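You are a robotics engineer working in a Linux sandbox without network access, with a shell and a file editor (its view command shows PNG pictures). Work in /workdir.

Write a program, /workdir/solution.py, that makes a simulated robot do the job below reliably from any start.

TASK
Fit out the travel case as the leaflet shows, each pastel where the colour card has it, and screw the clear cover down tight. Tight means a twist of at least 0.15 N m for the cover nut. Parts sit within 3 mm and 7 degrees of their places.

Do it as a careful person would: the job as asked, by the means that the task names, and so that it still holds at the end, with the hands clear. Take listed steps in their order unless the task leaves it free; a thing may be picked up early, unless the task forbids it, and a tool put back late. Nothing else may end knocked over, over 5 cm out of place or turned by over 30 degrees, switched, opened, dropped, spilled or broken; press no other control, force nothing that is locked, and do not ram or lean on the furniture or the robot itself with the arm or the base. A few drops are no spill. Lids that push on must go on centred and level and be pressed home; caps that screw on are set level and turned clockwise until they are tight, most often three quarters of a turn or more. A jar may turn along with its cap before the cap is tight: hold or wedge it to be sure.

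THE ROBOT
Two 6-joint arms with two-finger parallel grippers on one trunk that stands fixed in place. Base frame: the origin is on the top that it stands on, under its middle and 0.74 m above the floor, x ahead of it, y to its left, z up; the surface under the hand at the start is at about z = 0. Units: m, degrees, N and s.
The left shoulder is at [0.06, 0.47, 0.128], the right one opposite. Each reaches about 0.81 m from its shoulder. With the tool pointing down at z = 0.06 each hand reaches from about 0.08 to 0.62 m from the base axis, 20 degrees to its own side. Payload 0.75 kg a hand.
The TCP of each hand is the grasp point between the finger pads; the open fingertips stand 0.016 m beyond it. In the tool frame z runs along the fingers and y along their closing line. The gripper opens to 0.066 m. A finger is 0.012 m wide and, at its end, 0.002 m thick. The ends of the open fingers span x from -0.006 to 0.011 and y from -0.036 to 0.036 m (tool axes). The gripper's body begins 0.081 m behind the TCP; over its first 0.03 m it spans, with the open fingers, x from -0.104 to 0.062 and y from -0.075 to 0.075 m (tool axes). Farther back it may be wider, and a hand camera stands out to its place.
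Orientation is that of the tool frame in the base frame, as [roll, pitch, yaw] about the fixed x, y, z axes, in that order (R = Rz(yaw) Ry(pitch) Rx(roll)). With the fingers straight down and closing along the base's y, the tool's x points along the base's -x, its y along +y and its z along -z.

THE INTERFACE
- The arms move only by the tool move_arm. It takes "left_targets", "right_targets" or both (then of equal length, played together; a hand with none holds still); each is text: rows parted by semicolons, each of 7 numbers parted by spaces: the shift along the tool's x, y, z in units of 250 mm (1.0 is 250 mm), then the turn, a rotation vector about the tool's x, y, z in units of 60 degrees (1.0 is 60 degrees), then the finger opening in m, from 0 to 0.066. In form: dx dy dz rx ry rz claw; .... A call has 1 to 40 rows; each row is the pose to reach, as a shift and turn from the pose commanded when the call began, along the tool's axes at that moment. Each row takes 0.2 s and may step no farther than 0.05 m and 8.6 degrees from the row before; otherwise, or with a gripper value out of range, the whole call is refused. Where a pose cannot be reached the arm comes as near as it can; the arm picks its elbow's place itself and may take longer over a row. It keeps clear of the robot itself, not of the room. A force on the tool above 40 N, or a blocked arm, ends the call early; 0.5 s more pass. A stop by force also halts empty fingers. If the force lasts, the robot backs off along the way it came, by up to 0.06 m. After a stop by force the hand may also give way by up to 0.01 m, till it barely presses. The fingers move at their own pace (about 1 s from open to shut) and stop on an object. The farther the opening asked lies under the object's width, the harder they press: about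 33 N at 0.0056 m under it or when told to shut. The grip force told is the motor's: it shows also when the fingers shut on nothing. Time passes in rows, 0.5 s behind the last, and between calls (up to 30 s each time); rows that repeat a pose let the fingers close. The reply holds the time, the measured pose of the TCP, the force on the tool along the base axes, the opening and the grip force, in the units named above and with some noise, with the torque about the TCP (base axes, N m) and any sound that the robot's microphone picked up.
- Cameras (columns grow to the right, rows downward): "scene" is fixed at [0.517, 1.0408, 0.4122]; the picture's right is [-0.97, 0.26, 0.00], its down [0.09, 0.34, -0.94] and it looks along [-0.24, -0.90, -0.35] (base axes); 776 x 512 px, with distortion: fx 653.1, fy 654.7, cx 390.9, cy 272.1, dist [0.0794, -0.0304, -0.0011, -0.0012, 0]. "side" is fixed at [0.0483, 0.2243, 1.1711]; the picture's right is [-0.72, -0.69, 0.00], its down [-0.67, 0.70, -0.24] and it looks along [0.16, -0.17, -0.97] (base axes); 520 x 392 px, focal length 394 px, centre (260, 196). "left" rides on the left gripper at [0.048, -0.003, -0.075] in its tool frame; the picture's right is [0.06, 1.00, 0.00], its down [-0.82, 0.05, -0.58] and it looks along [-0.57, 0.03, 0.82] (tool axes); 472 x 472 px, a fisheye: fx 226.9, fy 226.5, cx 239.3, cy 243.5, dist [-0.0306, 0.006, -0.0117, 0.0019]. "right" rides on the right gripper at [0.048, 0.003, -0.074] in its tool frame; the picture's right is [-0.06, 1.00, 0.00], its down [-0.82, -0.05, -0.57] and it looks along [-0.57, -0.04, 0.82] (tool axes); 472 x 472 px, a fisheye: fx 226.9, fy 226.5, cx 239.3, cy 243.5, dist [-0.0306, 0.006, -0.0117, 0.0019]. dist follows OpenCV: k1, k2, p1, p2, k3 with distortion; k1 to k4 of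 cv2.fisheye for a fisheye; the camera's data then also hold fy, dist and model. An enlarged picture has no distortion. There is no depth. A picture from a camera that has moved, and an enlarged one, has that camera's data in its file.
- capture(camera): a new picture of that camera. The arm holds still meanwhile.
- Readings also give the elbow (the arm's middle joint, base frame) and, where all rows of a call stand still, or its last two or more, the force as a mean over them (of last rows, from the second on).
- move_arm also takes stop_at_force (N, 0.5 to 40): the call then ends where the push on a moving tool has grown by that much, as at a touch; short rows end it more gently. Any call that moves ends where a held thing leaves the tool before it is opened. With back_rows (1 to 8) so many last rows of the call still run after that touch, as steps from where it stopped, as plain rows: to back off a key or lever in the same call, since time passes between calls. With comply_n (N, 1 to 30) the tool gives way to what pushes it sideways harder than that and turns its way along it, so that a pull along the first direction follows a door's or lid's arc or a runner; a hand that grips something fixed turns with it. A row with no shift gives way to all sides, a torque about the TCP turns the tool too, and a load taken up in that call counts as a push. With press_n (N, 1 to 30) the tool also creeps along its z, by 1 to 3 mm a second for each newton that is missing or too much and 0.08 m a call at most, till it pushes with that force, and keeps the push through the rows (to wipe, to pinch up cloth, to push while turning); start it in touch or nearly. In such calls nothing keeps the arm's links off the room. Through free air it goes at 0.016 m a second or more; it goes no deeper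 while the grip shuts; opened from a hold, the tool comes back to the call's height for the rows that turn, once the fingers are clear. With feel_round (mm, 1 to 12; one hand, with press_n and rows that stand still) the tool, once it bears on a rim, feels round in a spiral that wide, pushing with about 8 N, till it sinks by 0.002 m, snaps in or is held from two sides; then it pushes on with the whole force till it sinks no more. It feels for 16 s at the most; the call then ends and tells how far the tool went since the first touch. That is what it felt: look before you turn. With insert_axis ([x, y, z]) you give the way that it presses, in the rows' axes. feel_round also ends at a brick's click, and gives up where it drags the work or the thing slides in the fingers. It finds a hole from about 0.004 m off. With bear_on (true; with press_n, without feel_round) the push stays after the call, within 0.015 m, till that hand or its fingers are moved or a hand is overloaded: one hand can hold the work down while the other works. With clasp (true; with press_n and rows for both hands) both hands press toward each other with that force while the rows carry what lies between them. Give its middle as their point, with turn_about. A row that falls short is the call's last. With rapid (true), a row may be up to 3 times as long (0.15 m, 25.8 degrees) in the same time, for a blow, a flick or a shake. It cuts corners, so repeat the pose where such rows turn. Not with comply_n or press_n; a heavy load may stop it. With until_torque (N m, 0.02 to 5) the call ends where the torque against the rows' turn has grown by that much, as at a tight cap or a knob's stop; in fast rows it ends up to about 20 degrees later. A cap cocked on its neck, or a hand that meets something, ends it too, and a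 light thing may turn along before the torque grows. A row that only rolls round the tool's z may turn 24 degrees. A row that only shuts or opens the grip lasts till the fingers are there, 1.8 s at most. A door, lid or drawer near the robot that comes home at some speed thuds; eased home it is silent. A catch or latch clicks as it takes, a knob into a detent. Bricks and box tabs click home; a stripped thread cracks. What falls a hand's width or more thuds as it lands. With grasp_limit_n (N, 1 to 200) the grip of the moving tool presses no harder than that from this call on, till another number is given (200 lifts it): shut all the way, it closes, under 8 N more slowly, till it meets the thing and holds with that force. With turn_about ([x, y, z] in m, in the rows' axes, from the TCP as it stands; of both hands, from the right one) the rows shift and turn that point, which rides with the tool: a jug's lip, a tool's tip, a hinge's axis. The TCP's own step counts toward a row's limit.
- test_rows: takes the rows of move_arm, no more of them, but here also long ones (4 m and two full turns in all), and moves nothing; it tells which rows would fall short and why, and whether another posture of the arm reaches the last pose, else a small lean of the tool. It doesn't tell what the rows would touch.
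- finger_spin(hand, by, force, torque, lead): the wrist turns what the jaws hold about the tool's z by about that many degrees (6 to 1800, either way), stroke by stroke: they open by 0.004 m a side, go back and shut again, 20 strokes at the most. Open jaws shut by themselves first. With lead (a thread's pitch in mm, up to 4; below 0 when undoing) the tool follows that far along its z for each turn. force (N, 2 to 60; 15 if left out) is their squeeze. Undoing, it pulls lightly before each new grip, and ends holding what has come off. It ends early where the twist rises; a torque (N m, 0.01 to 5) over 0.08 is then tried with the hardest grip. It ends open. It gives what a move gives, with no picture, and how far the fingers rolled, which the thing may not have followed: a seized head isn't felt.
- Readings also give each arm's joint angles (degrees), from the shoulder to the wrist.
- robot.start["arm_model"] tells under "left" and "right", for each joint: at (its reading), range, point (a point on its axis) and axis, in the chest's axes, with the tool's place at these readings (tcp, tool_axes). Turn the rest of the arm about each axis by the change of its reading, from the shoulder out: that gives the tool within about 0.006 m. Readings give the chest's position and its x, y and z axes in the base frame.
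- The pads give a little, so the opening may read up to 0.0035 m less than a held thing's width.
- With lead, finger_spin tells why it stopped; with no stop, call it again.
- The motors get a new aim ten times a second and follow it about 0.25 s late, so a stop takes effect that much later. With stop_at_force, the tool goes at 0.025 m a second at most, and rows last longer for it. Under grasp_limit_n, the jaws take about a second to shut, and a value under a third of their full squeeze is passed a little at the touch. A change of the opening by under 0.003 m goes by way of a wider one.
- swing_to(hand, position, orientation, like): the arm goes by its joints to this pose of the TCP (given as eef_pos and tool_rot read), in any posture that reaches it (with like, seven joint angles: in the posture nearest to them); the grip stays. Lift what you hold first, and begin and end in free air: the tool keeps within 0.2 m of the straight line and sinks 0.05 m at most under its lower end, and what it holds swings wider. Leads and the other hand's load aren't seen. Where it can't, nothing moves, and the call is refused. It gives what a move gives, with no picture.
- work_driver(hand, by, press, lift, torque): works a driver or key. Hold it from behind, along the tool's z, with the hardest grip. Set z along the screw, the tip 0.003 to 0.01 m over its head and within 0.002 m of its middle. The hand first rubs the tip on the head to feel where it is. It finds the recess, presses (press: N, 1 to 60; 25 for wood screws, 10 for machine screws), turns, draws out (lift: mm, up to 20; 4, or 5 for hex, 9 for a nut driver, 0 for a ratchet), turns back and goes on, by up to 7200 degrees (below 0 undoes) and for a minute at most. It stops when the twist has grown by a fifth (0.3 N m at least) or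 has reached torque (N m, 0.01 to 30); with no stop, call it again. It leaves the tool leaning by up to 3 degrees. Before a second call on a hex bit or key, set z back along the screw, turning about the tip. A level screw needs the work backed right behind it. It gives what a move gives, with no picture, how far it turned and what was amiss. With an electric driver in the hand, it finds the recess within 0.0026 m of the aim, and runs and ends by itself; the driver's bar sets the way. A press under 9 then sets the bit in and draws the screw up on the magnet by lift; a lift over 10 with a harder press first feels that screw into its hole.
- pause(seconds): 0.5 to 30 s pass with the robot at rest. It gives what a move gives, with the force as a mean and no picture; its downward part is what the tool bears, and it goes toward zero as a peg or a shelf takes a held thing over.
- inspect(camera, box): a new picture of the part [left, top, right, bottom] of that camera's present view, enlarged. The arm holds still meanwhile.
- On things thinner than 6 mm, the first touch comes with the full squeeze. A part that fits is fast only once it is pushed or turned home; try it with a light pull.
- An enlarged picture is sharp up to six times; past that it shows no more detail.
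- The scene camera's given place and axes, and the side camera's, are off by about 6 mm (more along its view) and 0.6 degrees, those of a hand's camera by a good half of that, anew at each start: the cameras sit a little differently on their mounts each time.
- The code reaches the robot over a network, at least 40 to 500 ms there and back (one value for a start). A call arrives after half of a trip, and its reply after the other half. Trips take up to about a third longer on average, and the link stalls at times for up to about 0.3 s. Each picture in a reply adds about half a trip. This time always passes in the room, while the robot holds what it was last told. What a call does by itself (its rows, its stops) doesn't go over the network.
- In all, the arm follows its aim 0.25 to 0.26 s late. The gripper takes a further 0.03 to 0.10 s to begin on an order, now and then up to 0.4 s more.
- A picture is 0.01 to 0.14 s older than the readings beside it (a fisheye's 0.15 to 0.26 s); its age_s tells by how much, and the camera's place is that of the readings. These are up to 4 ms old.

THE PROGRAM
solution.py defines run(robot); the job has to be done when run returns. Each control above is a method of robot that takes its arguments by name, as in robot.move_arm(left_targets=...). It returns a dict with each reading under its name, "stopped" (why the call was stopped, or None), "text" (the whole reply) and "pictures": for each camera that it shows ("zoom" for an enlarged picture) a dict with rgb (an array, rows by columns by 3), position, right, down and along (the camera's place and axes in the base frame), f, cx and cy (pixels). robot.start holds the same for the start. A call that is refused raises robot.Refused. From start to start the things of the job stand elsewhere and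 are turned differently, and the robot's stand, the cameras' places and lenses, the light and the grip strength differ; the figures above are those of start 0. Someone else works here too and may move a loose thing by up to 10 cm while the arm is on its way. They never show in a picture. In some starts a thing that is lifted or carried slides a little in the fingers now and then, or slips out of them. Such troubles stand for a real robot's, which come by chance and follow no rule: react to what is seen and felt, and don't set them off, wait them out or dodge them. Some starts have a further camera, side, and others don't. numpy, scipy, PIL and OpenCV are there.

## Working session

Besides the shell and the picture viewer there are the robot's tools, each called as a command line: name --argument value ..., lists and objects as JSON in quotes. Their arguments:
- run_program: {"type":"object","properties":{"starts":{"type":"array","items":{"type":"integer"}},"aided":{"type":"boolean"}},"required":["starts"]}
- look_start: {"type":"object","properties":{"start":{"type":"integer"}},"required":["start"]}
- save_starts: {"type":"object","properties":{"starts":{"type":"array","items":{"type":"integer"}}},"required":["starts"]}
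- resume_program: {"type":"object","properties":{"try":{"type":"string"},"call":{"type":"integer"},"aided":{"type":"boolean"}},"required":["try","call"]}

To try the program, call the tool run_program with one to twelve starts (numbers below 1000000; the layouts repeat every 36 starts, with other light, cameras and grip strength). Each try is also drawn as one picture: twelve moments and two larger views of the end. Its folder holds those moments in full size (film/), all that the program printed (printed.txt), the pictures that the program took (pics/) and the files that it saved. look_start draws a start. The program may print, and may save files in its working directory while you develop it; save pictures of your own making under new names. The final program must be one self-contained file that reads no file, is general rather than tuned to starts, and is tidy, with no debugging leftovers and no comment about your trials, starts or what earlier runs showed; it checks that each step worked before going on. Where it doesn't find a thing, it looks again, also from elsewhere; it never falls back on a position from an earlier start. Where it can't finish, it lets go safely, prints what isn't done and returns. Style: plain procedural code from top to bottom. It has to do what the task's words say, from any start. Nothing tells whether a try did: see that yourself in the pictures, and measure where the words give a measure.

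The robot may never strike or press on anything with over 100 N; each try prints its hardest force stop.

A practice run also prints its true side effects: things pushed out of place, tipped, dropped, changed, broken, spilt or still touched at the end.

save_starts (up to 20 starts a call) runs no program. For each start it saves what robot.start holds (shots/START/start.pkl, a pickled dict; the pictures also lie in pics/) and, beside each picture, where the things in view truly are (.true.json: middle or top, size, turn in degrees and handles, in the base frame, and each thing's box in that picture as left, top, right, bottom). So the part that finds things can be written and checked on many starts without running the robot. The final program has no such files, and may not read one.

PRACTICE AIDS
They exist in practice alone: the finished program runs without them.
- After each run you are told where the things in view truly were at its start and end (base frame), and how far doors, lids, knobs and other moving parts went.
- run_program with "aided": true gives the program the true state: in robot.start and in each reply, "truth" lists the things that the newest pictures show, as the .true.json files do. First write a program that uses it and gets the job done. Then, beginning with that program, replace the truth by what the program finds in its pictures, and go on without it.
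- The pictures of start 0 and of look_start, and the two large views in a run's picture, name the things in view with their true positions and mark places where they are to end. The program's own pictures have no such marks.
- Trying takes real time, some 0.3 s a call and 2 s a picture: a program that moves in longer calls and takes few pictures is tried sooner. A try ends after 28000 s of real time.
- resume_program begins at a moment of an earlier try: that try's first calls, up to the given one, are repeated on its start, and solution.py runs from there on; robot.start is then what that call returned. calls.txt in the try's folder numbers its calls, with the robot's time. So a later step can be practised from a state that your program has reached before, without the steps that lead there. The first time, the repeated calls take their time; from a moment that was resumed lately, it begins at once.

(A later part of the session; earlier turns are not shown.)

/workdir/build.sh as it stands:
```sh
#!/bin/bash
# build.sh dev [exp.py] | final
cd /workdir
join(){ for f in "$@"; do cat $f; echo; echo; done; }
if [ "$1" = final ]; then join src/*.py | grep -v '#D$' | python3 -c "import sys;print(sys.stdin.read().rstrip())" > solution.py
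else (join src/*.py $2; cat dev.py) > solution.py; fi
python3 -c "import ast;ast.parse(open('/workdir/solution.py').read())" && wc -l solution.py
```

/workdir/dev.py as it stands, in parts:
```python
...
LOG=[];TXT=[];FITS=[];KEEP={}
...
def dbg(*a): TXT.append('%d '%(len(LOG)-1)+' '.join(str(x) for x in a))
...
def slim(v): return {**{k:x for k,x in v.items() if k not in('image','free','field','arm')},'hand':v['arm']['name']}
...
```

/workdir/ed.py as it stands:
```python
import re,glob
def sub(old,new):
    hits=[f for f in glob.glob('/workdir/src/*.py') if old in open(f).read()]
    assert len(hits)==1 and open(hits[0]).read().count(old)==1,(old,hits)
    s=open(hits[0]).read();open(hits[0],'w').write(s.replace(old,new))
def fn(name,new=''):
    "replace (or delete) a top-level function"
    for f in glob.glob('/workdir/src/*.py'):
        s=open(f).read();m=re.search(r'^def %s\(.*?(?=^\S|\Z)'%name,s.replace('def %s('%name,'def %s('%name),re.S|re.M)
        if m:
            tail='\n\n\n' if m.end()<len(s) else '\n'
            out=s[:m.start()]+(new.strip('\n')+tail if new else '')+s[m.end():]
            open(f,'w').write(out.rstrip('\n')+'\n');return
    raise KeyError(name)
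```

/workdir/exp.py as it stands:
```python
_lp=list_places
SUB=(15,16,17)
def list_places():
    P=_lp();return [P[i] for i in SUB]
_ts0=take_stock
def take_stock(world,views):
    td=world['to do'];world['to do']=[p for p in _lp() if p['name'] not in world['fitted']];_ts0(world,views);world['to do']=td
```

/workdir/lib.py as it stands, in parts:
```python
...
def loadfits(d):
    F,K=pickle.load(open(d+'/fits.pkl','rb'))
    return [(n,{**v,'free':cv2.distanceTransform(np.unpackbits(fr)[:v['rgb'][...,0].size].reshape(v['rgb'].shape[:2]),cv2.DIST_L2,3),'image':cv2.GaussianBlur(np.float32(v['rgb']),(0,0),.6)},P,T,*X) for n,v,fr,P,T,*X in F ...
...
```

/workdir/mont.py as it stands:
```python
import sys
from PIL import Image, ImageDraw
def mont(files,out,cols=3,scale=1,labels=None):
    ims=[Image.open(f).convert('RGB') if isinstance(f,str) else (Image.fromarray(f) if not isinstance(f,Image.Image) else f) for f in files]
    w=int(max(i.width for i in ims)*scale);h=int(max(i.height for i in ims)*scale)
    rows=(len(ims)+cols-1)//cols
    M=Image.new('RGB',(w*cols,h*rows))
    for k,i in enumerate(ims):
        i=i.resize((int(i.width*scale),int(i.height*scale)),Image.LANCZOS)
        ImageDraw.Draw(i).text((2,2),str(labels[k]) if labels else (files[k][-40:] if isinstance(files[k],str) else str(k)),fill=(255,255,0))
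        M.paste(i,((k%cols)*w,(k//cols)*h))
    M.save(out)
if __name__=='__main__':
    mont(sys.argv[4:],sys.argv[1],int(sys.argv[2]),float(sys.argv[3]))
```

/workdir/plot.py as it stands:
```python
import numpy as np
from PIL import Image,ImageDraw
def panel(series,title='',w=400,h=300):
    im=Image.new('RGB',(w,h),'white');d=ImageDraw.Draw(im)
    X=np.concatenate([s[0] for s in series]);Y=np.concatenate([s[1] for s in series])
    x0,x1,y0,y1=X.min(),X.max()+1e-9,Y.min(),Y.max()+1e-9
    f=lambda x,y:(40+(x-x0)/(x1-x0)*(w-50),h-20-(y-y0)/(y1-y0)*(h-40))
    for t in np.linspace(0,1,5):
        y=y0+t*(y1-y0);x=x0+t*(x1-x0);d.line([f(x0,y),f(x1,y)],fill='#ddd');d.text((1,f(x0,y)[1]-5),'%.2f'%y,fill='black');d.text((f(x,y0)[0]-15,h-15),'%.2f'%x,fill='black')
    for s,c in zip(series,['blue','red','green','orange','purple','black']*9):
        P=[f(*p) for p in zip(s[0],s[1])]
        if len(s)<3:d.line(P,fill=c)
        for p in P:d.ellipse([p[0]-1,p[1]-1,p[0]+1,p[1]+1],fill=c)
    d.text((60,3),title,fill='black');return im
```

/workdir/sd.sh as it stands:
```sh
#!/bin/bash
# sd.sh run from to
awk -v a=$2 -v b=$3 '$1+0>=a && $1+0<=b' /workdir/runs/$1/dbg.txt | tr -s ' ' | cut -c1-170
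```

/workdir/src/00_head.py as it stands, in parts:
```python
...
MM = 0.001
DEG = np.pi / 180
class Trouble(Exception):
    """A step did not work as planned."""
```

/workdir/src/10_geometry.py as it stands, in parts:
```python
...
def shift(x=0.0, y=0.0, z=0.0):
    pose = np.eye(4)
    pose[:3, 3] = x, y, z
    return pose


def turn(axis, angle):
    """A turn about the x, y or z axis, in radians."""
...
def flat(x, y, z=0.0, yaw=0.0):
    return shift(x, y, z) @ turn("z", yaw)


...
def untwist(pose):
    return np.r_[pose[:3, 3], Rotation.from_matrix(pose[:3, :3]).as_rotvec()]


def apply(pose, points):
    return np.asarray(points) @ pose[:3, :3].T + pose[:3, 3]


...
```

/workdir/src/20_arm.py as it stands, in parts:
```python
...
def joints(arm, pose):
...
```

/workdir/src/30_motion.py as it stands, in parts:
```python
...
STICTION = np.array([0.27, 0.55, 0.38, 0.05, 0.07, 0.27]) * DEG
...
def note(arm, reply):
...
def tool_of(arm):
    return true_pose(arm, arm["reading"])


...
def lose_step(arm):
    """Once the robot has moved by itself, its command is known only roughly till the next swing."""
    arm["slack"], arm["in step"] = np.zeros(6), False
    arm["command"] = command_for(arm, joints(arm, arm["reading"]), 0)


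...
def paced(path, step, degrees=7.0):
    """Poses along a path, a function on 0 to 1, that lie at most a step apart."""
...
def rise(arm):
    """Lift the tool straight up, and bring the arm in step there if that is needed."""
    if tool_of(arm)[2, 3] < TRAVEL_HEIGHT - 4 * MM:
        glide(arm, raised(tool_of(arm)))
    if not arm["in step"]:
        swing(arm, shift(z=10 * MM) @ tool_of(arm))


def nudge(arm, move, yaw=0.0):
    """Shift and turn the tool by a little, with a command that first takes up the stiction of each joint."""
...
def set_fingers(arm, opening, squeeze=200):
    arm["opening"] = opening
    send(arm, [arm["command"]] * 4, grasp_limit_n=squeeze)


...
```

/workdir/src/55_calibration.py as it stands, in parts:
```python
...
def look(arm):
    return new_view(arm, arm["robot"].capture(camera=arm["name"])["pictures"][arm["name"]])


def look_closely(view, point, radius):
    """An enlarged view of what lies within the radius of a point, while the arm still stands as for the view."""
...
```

```bash
cd /workdir && for s in 3 6 28 32; do echo == $s; ./sd.sh 020_start$s 48 999 | grep -v -E ' lower |follow|travel|evidence' | cut -c1-200; done
```

```text
== 3
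50 fit#16 cover 114 0.55 [ 0.37 0.2 -0.43 0.06 -0.02 -0.9 ]
50 cover score 110.55449986457823 32.99563034375509
58 width 0.0222
58 draw clear [60. 0.] 0 29
63 fit#17 held[0.85, 0.85] 76 0.85 [-0.08 0.1 0.1 -0.06 -0.02 0.06]
63 fit#18 case 943 0.86 [ 0.1 0.13 0.21 0. 0.13 -0.02]
63 line up [ 0.58 -1.4 30.15 -0.08 -0.06 -0.01]
77 LEFT cover 1.0
80 fit#19 case 974 0.86 [ 0.01 -0.06 0.09 -0.08 0.14 0.01]
81 fit#20 seated 114 0.99 [-0.47 -0.92 0.73 -0.07 0.15 -0.16]
81 PLAN nut 1 0.4 inf
83 fit#21 nut 79 0.94 [-0.3 -0.06 -0.07 -0.02 -0.02 0.9 ]
91 width 0.0228
95 fit#22 held[0.65, 0.67] 63 0.65 [ 0.21 -0.21 -0.57 -0.12 0.62 0. ]
95 fit#23 case 468 0.8 [-0.41 -0.43 -0.18 -0.14 0.12 -0.11]
95 line up [ 0.41 -0.67 27.68 -0.17 0.49 0.11]
107 LEFT nut 4.6
110 SPIN [382.23 243.15 50.98] 0.0657 [0.03, 0.03, 0.06] ; fingers rolled: 274.0; strokes: 4
113 SPIN [379.42 242.93 62.02] 0.0659 [0.0, -0.02, 0.04] ; fingers rolled: 326.0; strokes: 3
116 SPIN [382.96 239.51 51.77] 0.0659 [0.02, -0.04, 0.09] ; fingers rolled: 690.0; strokes: 6
119 SPIN [380.83 246.12 52.27] 0.0657 [0.07, 0.03, 0.01] ; fingers rolled: 272.0; strokes: 3
122 SPIN [383.63 235.92 54.72] 0.0659 [-0.08, -0.01, 0.0] ; fingers rolled: 243.0; strokes: 4
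125 STOPPED the twist at the wrist rose to the torque asked for
125 SPIN [394.92 247.61 54.33] 0.0559 [0.03, 0.05, -0.07] ; fingers rolled: 323.0; strokes: 6; stopped: the twist at the wrist rose to the torque asked for
129 fit#24 case 741 0.86 [-0.62 1.25 0.23 -0.18 -0.26 0.3 ]
130 fit#25 seated 80 0.69 [-0.05 0.01 -0.13 0.41 0.24 -0.42]
130 PLAN nut 2 0.6 inf
133 fit#26 nut 79 0.92 [ 0.09 0.56 0.11 0.02 0.01 -1.57]
141 width 0.023
145 fit#27 held[0.62, 0.64] 62 0.62 [-0.07 -0.05 -0.15 -0.87 0.14 0. ]
145 fit#28 case 440 0.77 [-0.69 0.15 -0.26 -0.29 -0.4 0.02]
145 line up [ 2.15 -3.96 26.77 -0.82 0.75 -0.31]
158 LEFT nut 6.3
161 SPIN [390.21 -33.64 59.05] 0.0659 [-0.04, -0.04, -0.01] ; fingers rolled: 201.0; strokes: 5
164 STOPPED the arm has no room for the strokes
164 SPIN [387.82 -34.33 55.67] 0.0226 [0.03, 0.08, 0.1] ; fingers rolled: 3.0; strokes: 3; stopped: the arm has no room for the strokes
168 fit#29 case 592 0.8 [-1.03 -0.16 0.04 0.31 -0.13 0. ]
169 fit#30 seated 79 0.62 [ 0.15 -0.22 5.6 -0.22 0.24 -0.53]
170 real time 676 cpu 28
== 6
50 fit#15 cover 114 0.26 [ 0.74 6.71 -0.1 -0.01 0.01 -1.1 ]
50 TROUBLE the cover is not where it was
84 fit#16 pastel 96 0.35 [ 3.12 0.61 0.24 -0. 0. 0.63]
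84 cover score 372.8677283128103 102.94237077236178
84 STOCK missing [] [('pastel', 1.23), ('pastel', 0.97), ('pastel', 0.6)] 20
84 PLAN the cover 0.6 inf
86 fit#17 cover 114 0.75 [ 0.09 -0.18 -0.72 -0.09 -0. 0.73]
86 cover score 77.18815938631694 21.427401542663578
95 width 0.0222
95 draw clear [ 60. -25.] 0 28
100 fit#18 held[0.7, 0.73] 77 0.7 [ 0.13 0.38 0.56 -0.07 0.25 0.4 ]
100 fit#19 case 984 0.79 [ 0.29 -0.06 0.42 0.03 0.17 0. ]
100 line up [-1.55 3.38 30.5 -0.16 0.25 0.23]
115 LEFT cover 0.8
118 fit#20 case 1015 0.73 [ 0.06 0.11 0.68 -0.02 0.28 0.08]
119 fit#21 seated 114 0.96 [-0.88 -0.22 0.65 -0.27 0.16 -0.39]
119 PLAN nut 1 0.3 inf
122 fit#22 nut 79 0.82 [-0.66 0.3 -0.21 -0.03 -0.01 0.79]
130 width 0.0226
134 fit#23 held[0.67, 0.67] 61 0.67 [ 0.01 -0.03 0.11 0.62 0.45 0. ]
134 fit#24 case 530 0.69 [-0.32 0.06 -0.25 -0.08 -0.21 0.14]
134 line up [ 1.84 0.69 28.66 0.57 0.55 -0.25]
144 LEFT nut 6.7
147 SPIN [382.09 143.73 61.08] 0.0562 [0.04, 0.06, 0.03] ; fingers rolled: 486.0; strokes: 8
150 SPIN [383.52 142.3 61.4 ] 0.0562 [0.02, 0.06, 0.01] ; fingers rolled: 360.0; strokes: 6
153 SPIN [385.4 143.54 51.28] 0.0659 [0.06, 0.03, 0.02] ; fingers rolled: 272.0; strokes: 4
156 SPIN [383.26 144.35 53.66] 0.0659 [0.01, -0.06, 0.04] ; fingers rolled: 591.0; strokes: 6
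159 SPIN [383.04 137.85 50.81] 0.0659 [-0.04, -0.15, 0.02] ; fingers rolled: 306.0; strokes: 8
162 STOPPED the twist at the wrist rose to the torque asked for
162 SPIN [376.67 142.13 56. ] 0.0659 [0.06, 0.05, -0.05] ; fingers rolled: 118.0; strokes: 4; stopped: the twist at the wrist rose to the torque asked for
166 fit#25 case 679 0.72 [ 0.65 -0.78 1.02 0.1 0.45 0.1 ]
167 fit#26 seated 80 0.74 [ 0.51 -0.05 -1.04 -0.64 -0.31 -0.31]
167 PLAN nut 2 inf 0.9
170 fit#27 nut 80 0.86 [ 0.08 0.32 -0.13 -0. 0.01 -0.6 ]
179 width 0.0229
183 fit#28 held[0.75, 0.75] 62 0.75 [-0.35 -0.11 0.58 -0.01 -0.08 0. ]
190 PLAN nut 2 0.3 inf
192 fit#29 nut 79 0.91 [-0.13 -0.18 0.04 0.03 -0.03 0.03]
200 width 0.0229
204 fit#30 held[0.54, 0.63] 61 0.63 [-0.21 0.28 0.31 0.26 0.88 0. ]
204 fit#31 case 471 0.65 [ 1.31 -0.58 0.69 0.43 -0.11 -0.17]
204 line up [ 0.02 -1.25 30.31 0.34 0.69 0.18]
215 LEFT nut 5.5
218 SPIN [ 384.05 -133.46 66.89] 0.0659 [0.03, 0.02, 0.02] ; fingers rolled: 521.0; strokes: 6
221 STOPPED the grip shut on nothing
221 SPIN [ 384.69 -131.39 69.03] 0.0 [-0.02, 0.07, 0.02] ; fingers rolled: 208.0; strokes: 5; stopped: the grip shut on nothing
225 fit#32 case 592 0.69 [ 1.3 -0.27 0.87 0.22 -0.08 0.05]
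226 fit#33 seated 79 0.62 [ 0.18 -0.09 4.06 -0.18 0.12 0.06]
227 real time 772 cpu 36
== 28
50 fit#17 cover 114 0.67 [-0.03 0.37 -0.31 -0.09 -0.06 2.62]
50 cover score 87.766681432724 28.8339859644572
59 width 0.0221
59 draw clear [0. 0.] 40 28
64 fit#18 held[0.95, 0.93] 74 0.95 [ 0.2 0.06 0.35 -0.22 -0.35 -0.03]
64 fit#19 case 906 0.88 [ 0.07 0.37 0.29 0.01 -0.36 0.01]
64 line up [-2.41 2.12 30.92 0.18 -0.51 -0.46]
77 LEFT cover 0.6
80 fit#20 case 967 0.88 [-0.1 0.35 0.01 -0.02 -0.28 0.08]
81 fit#21 seated 114 0.99 [-0.69 -0.34 0.56 0.07 0.07 0.07]
81 PLAN nut 1 0.4 inf
83 fit#22 nut 79 0.91 [ 0.18 0.31 0.14 -0.03 -0.02 0.02]
92 width 0.023
96 fit#23 held[0.72, 0.73] 62 0.72 [-0.05 0.3 -0.38 0.58 0.11 0. ]
96 fit#24 case 467 0.79 [ 0.32 -0.28 0.34 -0.31 -0.14 0. ]
96 line up [ 0.41 2.19 29.08 0.98 0.3 0.24]
105 LEFT nut 6.6
108 SPIN [387.41 232.19 52.81] 0.0659 [0.02, -0.01, 0.06] ; fingers rolled: 213.0; strokes: 4
111 SPIN [384.5 230.21 54.14] 0.0659 [0.07, 0.05, 0.05] ; fingers rolled: 349.0; strokes: 5
114 SPIN [384.92 233.59 54.52] 0.0654 [0.0, -0.1, 0.0] ; fingers rolled: 397.0; strokes: 4
117 SPIN [387.12 233.79 53.69] 0.0659 [-0.01, 0.04, 0.07] ; fingers rolled: 120.0; strokes: 2
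120 SPIN [387. 239.77 51.55] 0.0659 [-0.05, 0.03, 0.04] ; fingers rolled: 294.0; strokes: 3
123 SPIN [388.14 235.26 51.69] 0.0557 [0.06, 0.01, 0.06] ; fingers rolled: 293.0; strokes: 5
127 fit#25 case 793 0.8 [ 0.51 -0.32 0.27 -0.08 -0.03 0.16]
128 fit#26 seated 79 0.72 [-0.09 0.05 0.85 0.24 -0.18 -1.28]
128 PLAN nut 2 0.5 inf
131 fit#27 nut 79 0.8 [0.16 0.33 0.29 0.01 0. 1.38]
139 width 0.0
140 TROUBLE the fingers missed the nut
140 PLAN nut 2 0.5 inf
143 fit#28 nut 79 0.13 [-1.55 0.23 -0.01 0. -0. 0.01]
143 TROUBLE the nut is not where it was
177 fit#29 pastel 96 0.5 [-1.17 0.25 -0.32 0. -0. 1.51]
177 STOCK missing [] [('pastel', 1.33), ('pastel', 1.31), ('pastel', 1.29)] 15
177 PLAN nut 2 2.0 inf
179 fit#30 nut 79 0.71 [0.12 0.35 0.4 0.01 0. 1.21]
186 width 0.023
190 fit#31 held[0.6, 0.66] 62 0.66 [-0.11 -0.76 1.71 0.2 0.03 0.04]
190 fit#32 case 400 0.73 [ 0.57 0.08 0.02 0.42 -0.2 -0.14]
190 line up [ 2.15 -2.64 26.86 -0.33 -0. -0.15]
202 LEFT nut 6.5
205 SPIN [385.71 -39.03 59.8 ] 0.0659 [0.07, -0.02, 0.05] ; fingers rolled: 216.0; strokes: 5
208 SPIN [387.05 -38.66 52.56] 0.0659 [-0.06, 0.0, 0.04] ; fingers rolled: 55.0; strokes: 3
211 STOPPED the grip shut on nothing
211 SPIN [381.59 -47.69 50.16] 0.0234 [-0.4, 0.25, -0.17] ; fingers rolled: 2.0; strokes: 2; stopped: the grip shut on nothing
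215 fit#33 case 578 0.72 [ 0.84 0.78 0.07 -0.12 -0.25 0.28]
216 fit#34 seated 79 0.69 [ 0.01 -0.18 4.68 0.4 0.27 0.11]
218 real time 828 cpu 33
== 32
50 fit#16 cover 96 1.0 [-0.01 0.92 -0.07 0.04 0.02 -1.71]
50 cover score 46.27789529164633 38.64056253433228
58 width 0.0221
58 draw clear [60. 50.] -40 20
63 fit#17 held[0.69, 0.91] 47 0.91 [-0.18 2.27 0.71 4.26 0.95 -1.62]
63 fit#18 case 926 0.8 [-4.43 -2.54 -0.92 0.2 -0.19 -0.43]
63 line up [-3.16 9.39 32.21 4.63 0.57 -1.33]
67 fit#19 held[0.94, 0.98] 47 0.94 [-0.09 0.3 0.06 0.82 0.22 -0.03]
67 fit#20 case 854 0.79 [-0.09 0.16 0.35 0.19 -0.52 0.04]
67 line up [ 1.92 -0.6 33.02 0.9 0.01 -0.47]
79 LEFT cover 1.1
82 fit#21 case 892 0.81 [-0.15 0.07 0.25 0.22 -0.37 -0.02]
83 fit#22 seated 90 1.0 [ 0.98 -0.53 1. 0.41 0.36 -1.54]
83 PLAN nut 1 0.4 inf
86 fit#23 nut 79 0.92 [-0.52 -0.19 -0.25 -0.01 0.01 -0.07]
95 width 0.0227
99 fit#24 held[0.65, 0.72] 60 0.72 [-0.04 0.24 -0.65 0.41 0.38 -0. ]
99 fit#25 case 446 0.85 [ 0.23 -0.01 0.19 -0.05 -0.27 0.09]
99 line up [ 0.87 0.96 26.69 0.7 0.62 -0.03]
107 LEFT nut 7.5
110 SPIN [340.07 283.4 47.96] 0.0659 [0.0, 0.05, 0.05] ; fingers rolled: 331.0; strokes: 4
113 STOPPED the twist at the wrist rose to the torque asked for
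113 SPIN [342.51 282.67 42.99] 0.0659 [0.04, -0.01, 0.04] ; fingers rolled: 20.0; strokes: 2; stopped: the twist at the wrist rose to the torque asked for
117 fit#26 case 705 0.79 [ 0.81 0.91 1.04 0.05 -0.44 0.12]
118 fit#27 seated 79 0.64 [0.58 0.69 4.67 0.45 0.16 0.46]
118 PLAN nut 2 inf 3.0
120 fit#28 nut 64 0.78 [-0.35 0.66 -0.25 -0.01 -0.02 0. ]
129 width 0.023
133 fit#29 held[0.62, 0.58] 56 0.62 [-0.03 0.05 -1.54 -0.54 0.08 -0. ]
140 PLAN nut 2 0.4 inf
142 fit#30 nut 79 0.94 [-0.41 0.27 -0.24 -0.01 -0.03 -0.87]
150 width 0.0227
154 fit#31 held[0.59, 0.61] 64 0.59 [ 0.2 -0.06 -0.45 0.19 0.4 -0. ]
154 fit#32 case 554 0.81 [ 0.72 1.56 0.55 0.27 -0.18 -0.08]
154 line up [ 1.65 0.18 28.89 -0.33 0.08 0.13]
167 LEFT nut 6.6
170 STOPPED the arm has no room for the strokes
170 SPIN [335.9 6.55 57.32] 0.0232 [0.05, -0.05, 0.08] ; fingers rolled: 221.0; strokes: 6; stopped: the arm has no room for the strokes
174 fit#33 case 649 0.76 [ 0.33 0.66 0.94 0.07 -0.54 -0.27]
175 fit#34 seated 79 0.78 [ 0.26 0.1 5.04 -0.14 0.14 0.17]
176 real time 398 cpu 31
```

```bash
cd /workdir && sed -n '105,113p' runs/020_start3/calls.txt | cut -c1-150; python3 - <<'E'
from lib import *
I=[];L=[]
F,K=loadfits('runs/020_start3')
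for i in (0,1,2,5,6,7): I.append(K['nut'][i]['rgb']);L.append('3 nut %d'%i)
for s,ix in ((3,(25,30)),(32,(27,16)),(6,(33,)),(28,(34,))):
    F,K=loadfits('runs/020_start%d'%s)
    for i in ix: I.append(F[i][1]['rgb']);L.append('%d fit %d'%(s,i))
mont([cv2.resize(i,(310,310),interpolation=cv2.INTER_AREA) for i in I],'v/a.png',6,1,L)
E
```

```text
105 225.2 s move_arm
106 226.8 s move_arm
107 228.5 s move_arm
108 228.9 s capture
109 229.4 s inspect
110 294.2 s finger_spin
111 294.5 s capture
112 295.2 s inspect
113 359.9 s finger_spin
```

View /workdir/v/a.png

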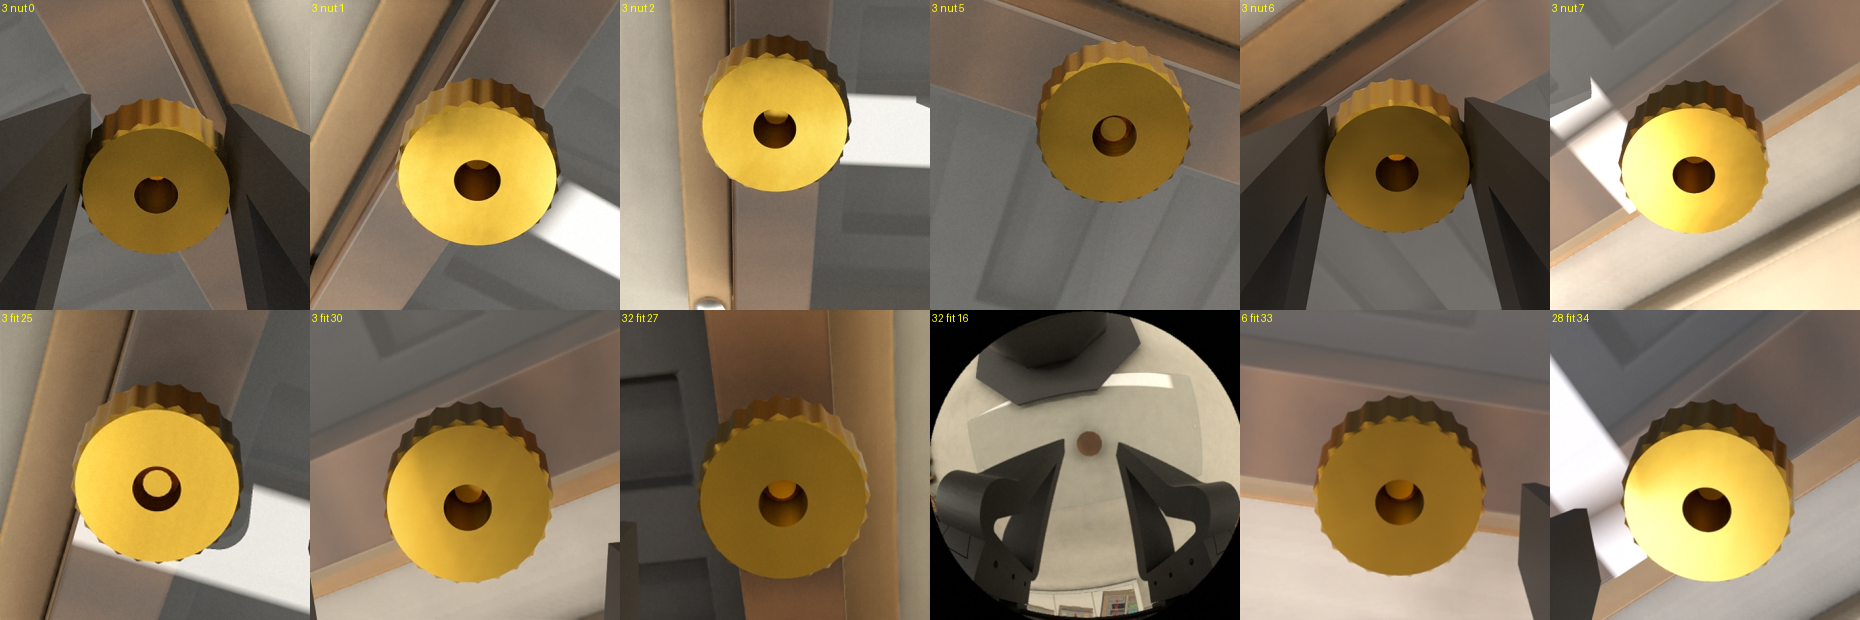

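```bash
cd /workdir
cat > exp2.py <<'E'
def run(robot):
    F,K=pickle.load(open('/workdir/runs/020_start3/fits.pkl','rb'));world=K['stock'][0][0]
    for a in world['arms']: a['robot']=robot;note(a,robot.start)
    arm=min(world['arms'],key=lambda a:a['reading'][2,3]);lose_step(arm);arm['slack']=STICTION*[0,1,1,0,0,0];h=arm['name']
    def st(tag):
        r=LOG[-1][2];dbg(tag,tool_of(arm)[:3,3]/MM,'q6',round(joints(arm,arm['reading'])[5]/DEG,1),'w',arm['width'],r[h+'_grasp_force'],r[h+'_force'],r[h+'_torque'])
    def roll(to,step,**o):
        by=to*DEG-joints(arm,arm['reading'])[5];n=int(abs(by)/(step*DEG))+1;c=arm['command']
        try: send(arm,[c@turn('z',by*min(k,n)/n) for k in range(1,n+2)],**o);return False
        except Trouble: return True
    def send(arm,commands,**o):
        rows=[];prev=arm['command'];tot=0
        for c in commands: tot+=untwist(inv(prev)@c)[5];prev=c;rows.append('0 0 0 0 0 %f %f'%(tot/DEG/60,arm['opening']))
        r=note(arm,robot.move_arm(**{h+'_targets':';'.join(rows)},**o));arm['command']=prev
        if r['stopped']: lose_step(arm);raise Trouble()
    st('start')
    for k in range(11):
        set_fingers(arm,0,10);nudge(arm,np.array([0,0,-.8*MM*(k>0)]));st('shut')
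        s=roll(160,15,until_torque=.12);st('turned')
        if s: break
        set_fingers(arm,.036);roll(-160,22);st('back')
    set_fingers(arm,.036);roll(-60,22);st('back')
    set_fingers(arm,0,20);st('shut')
    for k in range(14):
        send(arm,[arm['command']@turn('z',1.5*DEG)]*3);st('step')
        if abs(LOG[-1][2][h+'_torque'][2])>.33: break
    set_fingers(arm,.036);st('open');rise(arm);st('up')
    KEEP['nut']=[slim(look_closely(look(arm), apply(tool_of(arm), [0, 0, 0.05]), 0.03))]
E
./build.sh dev exp2.py
```

```text
1364 solution.py
```

resume_program --try "020_start3" --call 107

```text
start 3: the program ran to its end; ended at 397 s after 60 calls; force stops 0; side effects: none; picture: runs/021_start3/film.png
truly, at the start (base frame, m): case divider middle [0.196, 0.1, 0.015], turned 0.0 degrees; case divider middle [0.23, 0.1, 0.015], turned 0.0 degrees; case divider middle [0.264, 0.1, 0.015], turned 0.0 degrees; yellow half stick middle [0.075, 0.166, 0.008], turned 163.0 degrees; orange half stick middle [0.453, -0.349, 0.008], turned -164.0 degrees; red half stick middle [0.51, -0.299, 0.008], turned -4.0 degrees; pink half stick middle [0.124, 0.022, 0.008], turned 42.0 degrees; purple half stick middle [0.375, -0.293, 0.012], turned -42.0 degrees; blue half stick middle [0.505, -0.18, 0.008], turned 88.0 degrees; teal half stick middle [0.468, -0.092, 0.008], turned -31.0 degrees; green half stick middle [0.403, -0.41, 0.008], turned 121.0 degrees; brown half stick middle [0.302, -0.139, 0.012], turned -68.0 degrees; white half stick middle [0.091, -0.111, 0.008], turned -177.0 degrees; grey half stick middle [0.182, -0.249, 0.008], turned -58.0 degrees; black half stick middle [0.407, -0.192, 0.012], turned -152.0 degrees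; clear case cover middle [0.299, 0.473, 0.011], turned 177.0 degrees
truly, at the end (base frame, m): case divider middle [0.196, 0.1, 0.015], turned 0.0 degrees; case divider middle [0.23, 0.1, 0.015], turned 0.0 degrees; case divider middle [0.264, 0.1, 0.015], turned 0.0 degrees; yellow half stick middle [0.075, 0.166, 0.008], turned 163.0 degrees; orange half stick middle [0.453, -0.349, 0.008], turned -164.0 degrees; red half stick middle [0.51, -0.299, 0.008], turned -4.0 degrees; pink half stick middle [0.124, 0.022, 0.008], turned 42.0 degrees; purple half stick middle [0.375, -0.293, 0.012], turned -42.0 degrees; blue half stick middle [0.505, -0.18, 0.008], turned 88.0 degrees; teal half stick middle [0.468, -0.092, 0.008], turned -31.0 degrees; green half stick middle [0.403, -0.41, 0.008], turned 121.0 degrees; brown half stick middle [0.302, -0.139, 0.012], turned -68.0 degrees; white half stick middle [0.091, -0.111, 0.008], turned -177.0 degrees; grey half stick middle [0.182, -0.249, 0.008], turned -58.0 degrees; black half stick middle [0.407, -0.192, 0.012], turned -152.0 degrees; clear case cover middle [0.386, 0.101, 0.041], turned 90.0 degrees
```

```bash
cd /workdir && ls -d runs/021*; cat runs/021*/dbg.txt | tr -s ' ' | cut -c1-160
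```

```text
runs/021_start3
0 start [385.78 244.79 56.09] q6 -4.1 w 0.0226 17.9 [4.3, -2.1, 7.0] [0.08, 0.07, -0.11]
2 shut [385.59 244.79 56.09] q6 -4.1 w 0.023 11.4 [3.7, -0.7, 4.3] [-0.03, -0.02, 0.03]
3 turned [386.26 244.04 55.28] q6 159.5 w 0.0226 10.5 [3.2, -2.3, -1.2] [-0.17, -0.11, 0.13]
5 back [381.54 245.16 54. ] q6 -159.6 w 0.0357 0.1 [-0.8, 1.2, 0.2] [-0.05, -0.07, -0.06]
7 shut [383.03 246.85 53.84] q6 -159.6 w 0.0234 8.2 [0.3, 0.9, 5.3] [0.05, 0.03, -0.06]
8 turned [384.27 244.28 53.38] q6 159.2 w 0.0228 9.3 [4.1, -1.3, 1.6] [0.03, 0.07, 0.06]
10 back [380.82 245.86 51.9 ] q6 -159.9 w 0.0357 0.1 [-0.9, 0.4, -1.0] [-0.09, -0.02, -0.05]
12 shut [382.68 247.25 51.81] q6 -159.9 w 0.0232 9.7 [-0.9, 2.5, 0.2] [-0.06, -0.04, 0.05]
13 turned [383.98 244.58 52.59] q6 159.7 w 0.023 9.0 [2.6, -1.6, 3.0] [0.07, -0.11, 0.07]
15 back [380.99 244.21 51.17] q6 -159.7 w 0.0357 0.1 [-0.4, 1.5, 0.7] [-0.04, -0.04, -0.01]
17 shut [383.29 246.59 50.94] q6 -160.0 w 0.0232 9.8 [3.0, -0.7, 5.1] [0.07, 0.06, -0.06]
18 turned [384.75 244.65 51.1 ] q6 159.2 w 0.0228 8.0 [3.7, -0.6, -0.5] [-0.09, -0.07, 0.12]
20 back [381.39 243.58 50.18] q6 -159.5 w 0.0357 0.0 [0.7, -0.2, 1.0] [0.05, 0.03, -0.06]
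22 shut [383.77 246.07 50.23] q6 -159.8 w 0.0232 10.0 [3.0, 0.8, 2.8] [0.08, 0.0, -0.05]
23 turned [385.91 244.4 50.49] q6 159.4 w 0.0228 8.2 [7.4, -2.6, 0.3] [0.03, 0.04, 0.08]
25 back [379.62 241.69 50.25] q6 -159.4 w 0.0357 0.1 [-0.1, -0.1, 0.8] [-0.04, -0.02, -0.04]
27 shut [383.66 246.49 50.32] q6 -159.6 w 0.023 9.7 [0.7, 1.8, 2.8] [0.12, -0.02, -0.03]
28 turned [383.96 244.94 50.11] q6 159.5 w 0.023 9.1 [2.6, -0.2, 3.0] [0.02, -0.06, 0.04]
30 back [380.38 243.18 50.16] q6 -159.7 w 0.0357 0.1 [-1.9, 0.8, 1.4] [-0.08, -0.1, -0.05]
32 shut [383.76 246.35 50.03] q6 -159.9 w 0.0234 8.2 [-0.2, 2.7, 1.6] [-0.02, -0.05, -0.1]
33 turned [383.57 244.75 50.11] q6 159.0 w 0.0228 10.2 [2.5, 1.2, 4.8] [-0.13, 0.03, 0.11]
35 back [380.31 240.82 50.16] q6 -159.1 w 0.0359 0.4 [0.7, 0.4, 2.7] [0.06, -0.01, -0.12]
37 shut [384.26 245.03 50.31] q6 -159.6 w 0.0228 10.5 [1.9, 2.3, 3.8] [0.0, 0.02, -0.09]
38 STOPPED stopped in row 13 (left hand): the torque grew by the amount asked; the commanded pose is now the measured one
38 turned [383.35 245.89 50.1 ] q6 6.5 w 0.023 10.6 [-0.8, 0.1, 3.3] [-0.04, 0.06, -0.14]
40 back [383.93 246.5 50.39] q6 -59.8 w 0.0357 0.1 [-2.7, 1.7, -0.3] [-0.05, -0.08, -0.07]
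41 shut [384.62 245.05 50.58] q6 -60.0 w 0.0224 17.5 [-1.3, 0.6, -0.1] [-0.05, -0.1, -0.02]
42 step [384.5 244.96 50.55] q6 -58.7 w 0.0224 18.1 [-1.1, -0.4, -0.7] [0.09, -0.11, 0.15]
43 step [384.51 244.96 50.56] q6 -57.9 w 0.0224 17.7 [0.4, -0.9, 1.7] [-0.08, 0.08, 0.27]
44 step [384.33 244.85 50.58] q6 -56.8 w 0.0226 17.6 [0.3, -0.8, -0.1] [-0.18, 0.03, 0.24]
45 step [384.11 244.86 50.46] q6 -54.6 w 0.0226 18.2 [1.4, -1.5, 2.5] [0.16, 0.12, 0.22]
46 step [383.83 244.85 50.48] q6 -53.6 w 0.0226 18.0 [-0.2, -1.1, 0.2] [-0.09, 0.06, 0.25]
47 step [383.62 244.76 50.36] q6 -51.5 w 0.0228 18.5 [2.2, -2.1, 2.6] [0.1, 0.08, 0.24]
48 step [383.52 244.66 50.36] q6 -50.0 w 0.0228 18.7 [0.7, -0.9, 2.4] [0.16, 0.13, 0.24]
49 step [383.43 244.66 50.37] q6 -48.3 w 0.0228 19.0 [1.5, -1.0, 1.6] [0.18, 0.09, 0.17]
50 step [383.54 244.46 50.57] q6 -47.7 w 0.023 18.8 [0.0, -0.7, -0.5] [-0.21, -0.07, 0.24]
51 step [383.45 244.47 50.48] q6 -45.7 w 0.023 19.2 [0.5, -1.4, 0.7] [0.01, 0.02, 0.17]
52 step [383.24 244.56 50.47] q6 -44.0 w 0.0228 18.7 [2.1, -1.8, 1.6] [0.02, 0.07, 0.11]
53 step [382.84 244.87 50.47] q6 -42.3 w 0.0226 18.4 [-0.9, -0.5, 0.4] [0.0, 0.01, 0.13]
54 step [382.65 244.88 50.47] q6 -41.3 w 0.0224 18.3 [-0.7, -0.5, 0.5] [0.01, 0.05, 0.13]
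55 step [382.35 244.99 50.47] q6 -39.5 w 0.0224 17.8 [-0.9, -0.2, -0.2] [-0.06, 0.0, 0.12]
56 open [382.44 244.98 50.57] q6 -39.2 w 0.0365 0.0 [-0.7, 0.6, -1.8] [0.0, 0.04, 0.08]
57 follow 4 [-0.12 1.08 -3.07] [-0.34 0.09 0.05] [ 0.09 0.12 -0.11 0.11 0.1 0.51]
58 up [382.23 246.17 94.24] q6 -39.5 w 0.0365 0.0 [0.4, 0.0, -3.5] [-0.03, -0.02, -0.06]
60 real time 190 cpu 1
```

```bash
cd /workdir && cat > exp2.py <<'E'
def run(robot):
    F,K=pickle.load(open('/workdir/runs/020_start3/fits.pkl','rb'));world=K['stock'][0][0]
    for a in world['arms']: a['robot']=robot;note(a,robot.start)
    arm=min(world['arms'],key=lambda a:a['reading'][2,3]);lose_step(arm);arm['slack']=STICTION*[0,1,1,0,0,0];h=arm['name']
    def st(tag):
        r=LOG[-1][2];dbg(tag,tool_of(arm)[:3,3]/MM,'q6',round(joints(arm,arm['reading'])[5]/DEG,1),'w',arm['width'],r[h+'_grasp_force'],r[h+'_force'],r[h+'_torque'][2])
    def roll(to,step,sink=0,**o):
        by=to*DEG-joints(arm,arm['reading'])[5];c=arm['command'];P=paced(lambda s:c@flat(0,0,sink*s,by*s),1,step)
        try: send(arm,P+P[-1:],**o);return False
        except Trouble: return True
    st('start');goal=tool_of(arm)[:3,3];zmin=goal[2]-.006
    for k in range(11):
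        set_fingers(arm,0,14)
        s=roll(155,8.4,.0009*(k>0),until_torque=.1);st('turned')
        if s: break
        goal=np.r_[tool_of(arm)[:2,3],max(goal[2]-.0009,zmin)]
        set_fingers(arm,.036);roll(-155,22);st('back')
        send(arm,[shift(*.7*(goal-tool_of(arm)[:3,3]))@arm['command']]*3);st('centred')
    set_fingers(arm,.036);roll(-60,22);st('back')
    for sg in (1,-1):
      set_fingers(arm,0);st('shut')
      for k in range(16):
        send(arm,[arm['command']@turn('z',sg*2.5*DEG)]*3);T=[LOG[-1][2][h+'_torque'][2]]+[robot.pause(seconds=.5)[h+'_torque'][2] for _ in range(3)]
        dbg('step',round(joints(arm,arm['reading'])[5]/DEG,1),arm['width'],T)
      set_fingers(arm,.036);st('open')
    rise(arm);st('up')
E
./build.sh dev exp2.py
```

```text
1362 solution.py
```

resume_program --try "020_start3" --call 158

```text
start 3: the program ran to its end; ended at 1088 s after 173 calls; force stops 0; side effects: none; picture: runs/022_start3/film.png
truly, at the start (base frame, m): case divider middle [0.196, 0.1, 0.015], turned 0.0 degrees; case divider middle [0.23, 0.1, 0.015], turned 0.0 degrees; case divider middle [0.264, 0.1, 0.015], turned 0.0 degrees; yellow half stick middle [0.075, 0.166, 0.008], turned 163.0 degrees; orange half stick middle [0.453, -0.349, 0.008], turned -164.0 degrees; red half stick middle [0.51, -0.299, 0.008], turned -4.0 degrees; pink half stick middle [0.124, 0.022, 0.008], turned 42.0 degrees; purple half stick middle [0.375, -0.293, 0.012], turned -42.0 degrees; blue half stick middle [0.505, -0.18, 0.008], turned 88.0 degrees; teal half stick middle [0.468, -0.092, 0.008], turned -31.0 degrees; green half stick middle [0.403, -0.41, 0.008], turned 121.0 degrees; brown half stick middle [0.302, -0.139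, 0.012], turned -68.0 degrees; white half stick middle [0.091, -0.111, 0.008], turned -177.0 degrees; grey half stick middle [0.182, -0.249, 0.008], turned -58.0 degrees; black half stick middle [0.407, -0.192, 0.012], turned -152.0 degrees; clear case cover middle [0.299, 0.473, 0.011], turned 177.0 degrees
truly, at the end (base frame, m): case divider middle [0.196, 0.1, 0.015], turned 0.0 degrees; case divider middle [0.23, 0.1, 0.015], turned 0.0 degrees; case divider middle [0.264, 0.1, 0.015], turned 0.0 degrees; yellow half stick middle [0.075, 0.166, 0.008], turned 163.0 degrees; orange half stick middle [0.453, -0.349, 0.008], turned -164.0 degrees; red half stick middle [0.51, -0.299, 0.008], turned -4.0 degrees; pink half stick middle [0.124, 0.022, 0.008], turned 42.0 degrees; purple half stick middle [0.375, -0.293, 0.012], turned -42.0 degrees; blue half stick middle [0.505, -0.18, 0.008], turned 88.0 degrees; teal half stick middle [0.468, -0.092, 0.008], turned -31.0 degrees; green half stick middle [0.403, -0.41, 0.008], turned 121.0 degrees; brown half stick middle [0.302, -0.139, 0.012], turned -68.0 degrees; white half stick middle [0.091, -0.111, 0.008], turned -177.0 degrees; grey half stick middle [0.182, -0.249, 0.008], turned -58.0 degrees; black half stick middle [0.407, -0.192, 0.012], turned -152.0 degrees; clear case cover middle [0.385, 0.101, 0.041], turned 90.0 degrees
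```

```bash
cd /workdir && cat runs/022*/dbg.txt | tr -s ' ' | cut -c1-160
```

```text
0 start [389.12 -30.74 59.6 ] q6 -5.3 w 0.023 18.0 [3.8, 4.1, 7.9] 0.07
2 turned [388.43 -32.34 56.89] q6 154.8 w 0.023 13.1 [3.8, 3.0, 7.4] 0.06
4 back [387.53 -33.14 54.63] q6 -154.4 w 0.0359 0.0 [-5.1, -6.9, -0.5] -0.06
5 centred [387.72 -32.74 56.51] q6 -154.3 w 0.0359 0.1 [-5.8, -7.4, -0.6] -0.07
7 turned [388.23 -32.84 57.32] q6 154.4 w 0.0228 12.1 [-0.3, -0.9, 2.9] 0.07
9 back [388.13 -31.74 56.06] q6 -154.1 w 0.0357 0.1 [-1.9, -1.6, 0.5] -0.03
10 centred [387.83 -32.04 55.95] q6 -154.2 w 0.0357 0.1 [-0.1, 0.6, 0.6] -0.06
12 turned [387.83 -32.64 55.14] q6 154.8 w 0.023 12.4 [2.2, 1.2, 0.5] 0.04
14 back [387.13 -33.43 54.68] q6 -154.4 w 0.0359 0.0 [-0.9, -1.5, -0.2] -0.04
15 centred [387.32 -32.84 55.8 ] q6 -154.6 w 0.0359 0.1 [-3.8, -5.2, -0.8] -0.06
17 turned [388.04 -33.24 56.63] q6 154.4 w 0.0234 12.0 [-3.2, -4.9, 0.1] 0.1
19 back [389.04 -32.04 57.47] q6 -154.4 w 0.0363 0.0 [0.3, 0.4, 0.4] -0.05
20 centred [388.25 -33.44 54.23] q6 -154.4 w 0.0363 0.1 [3.4, 4.8, 0.5] -0.08
22 turned [388.05 -33.64 53.11] q6 154.9 w 0.0228 12.4 [3.2, 1.8, 1.5] 0.07
24 back [387.34 -33.53 53.21] q6 -154.6 w 0.0357 0.0 [-2.6, -3.7, -0.1] -0.02
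25 centred [387.04 -33.73 53.3 ] q6 -154.7 w 0.0357 0.1 [-1.3, -1.9, -0.1] -0.05
27 turned [388.05 -34.43 52.75] q6 154.6 w 0.0226 13.1 [-1.8, -3.7, -0.3] 0.09
29 back [387.95 -33.73 51.29] q6 -154.4 w 0.0357 0.0 [1.4, 0.2, -1.2] -0.04
30 centred [387.04 -34.73 51.52] q6 -154.6 w 0.0357 0.0 [0.4, -0.6, -0.6] -0.06
32 turned [387.86 -34.83 52.02] q6 154.8 w 0.0226 12.7 [-3.1, -4.4, -0.3] 0.09
34 back [388.05 -34.33 51.53] q6 -154.4 w 0.0357 0.1 [1.6, 3.0, -0.1] -0.02
35 centred [388.04 -34.13 51.73] q6 -154.5 w 0.0357 0.1 [2.2, 3.0, -0.7] -0.04
37 STOPPED stopped in row 23 (right hand): the torque grew by the amount asked; the commanded pose is now the measured one
37 turned [387.75 -33.73 51.59] q6 32.2 w 0.023 12.7 [-2.5, -3.6, 0.5] -0.12
39 back [387.95 -34.33 51.06] q6 -59.4 w 0.0357 0.0 [-3.1, -3.6, -0.6] -0.03
40 shut [388.44 -34.44 51.15] q6 -59.5 w 0.0224 25.6 [-1.1, -0.2, 0.1] -0.07
44 step -58.0 0.0224 [0.15, 0.15, 0.11, 0.12]
48 step -55.4 0.0224 [0.18, 0.11, 0.11, 0.13]
52 step -53.2 0.0224 [0.19, 0.11, 0.1, 0.12]
56 step -50.4 0.0224 [0.21, 0.13, 0.16, 0.15]
60 step -48.0 0.0224 [0.31, 0.17, 0.16, 0.15]
64 step -45.4 0.0224 [0.29, 0.19, 0.18, 0.14]
68 step -43.2 0.0224 [0.26, 0.16, 0.16, 0.11]
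72 step -40.7 0.0226 [0.24, 0.11, 0.15, 0.13]
76 step -38.1 0.0226 [0.25, 0.15, 0.14, 0.16]
80 step -35.5 0.0226 [0.21, 0.15, 0.17, 0.15]
84 step -33.1 0.0224 [0.05, 0.11, 0.08, 0.06]
88 step -30.6 0.0222 [0.26, 0.19, 0.17, 0.14]
92 step -28.0 0.022 [0.14, 0.13, 0.12, 0.08]
96 step -25.6 0.022 [0.19, 0.13, 0.18, 0.17]
100 step -23.1 0.0219 [0.21, 0.18, 0.16, 0.14]
104 step -20.5 0.0219 [0.28, 0.21, 0.19, 0.15]
105 open [388.46 -36.53 50.97] q6 -20.3 w 0.0359 0.1 [1.3, 2.3, -0.4] 0.04
106 shut [387.65 -36.93 51.24] q6 -20.2 w 0.0219 25.7 [-3.8, -4.9, -0.5] 0.02
110 step -21.9 0.0219 [-0.12, -0.02, 0.03, -0.02]
114 step -24.4 0.0217 [-0.23, -0.11, -0.1, -0.04]
118 step -26.9 0.0219 [-0.24, -0.06, -0.05, -0.07]
122 step -29.4 0.0219 [-0.25, -0.15, -0.13, -0.05]
126 step -31.8 0.0219 [-0.19, -0.11, -0.08, -0.06]
130 step -34.5 0.0219 [-0.19, -0.08, -0.08, -0.05]
134 step -37.0 0.0217 [-0.15, -0.08, -0.06, -0.07]
138 step -39.5 0.0217 [-0.13, -0.06, -0.03, -0.02]
142 step -42.1 0.0217 [-0.12, -0.07, -0.06, -0.03]
146 step -44.6 0.0217 [-0.11, -0.09, -0.05, -0.03]
150 step -47.2 0.0217 [-0.13, -0.08, -0.08, -0.08]
154 step -49.8 0.0217 [-0.07, -0.07, -0.03, -0.03]
158 step -51.9 0.0217 [-0.11, -0.09, -0.07, -0.06]
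162 step -54.6 0.0217 [-0.09, -0.05, -0.06, -0.07]
166 step -57.1 0.0217 [-0.14, -0.06, -0.07, -0.05]
170 step -59.6 0.0215 [-0.1, -0.06, -0.04, -0.01]
171 open [391.12 -35.84 51.09] q6 -59.9 w 0.0355 0.1 [-2.2, -3.8, -0.7] -0.04
172 follow 4 [-0.18 -0.33 -5.39] [-0.41 0.28 -0.28] [ 0.28 -0.03 -0.01 0.1 0.1 0.35]
173 up [390.63 -36.38 90.7 ] q6 -60.5 w 0.0355 0.0 [0.4, 0.3, -1.6] -0.04
173 real time 335 cpu 2
```

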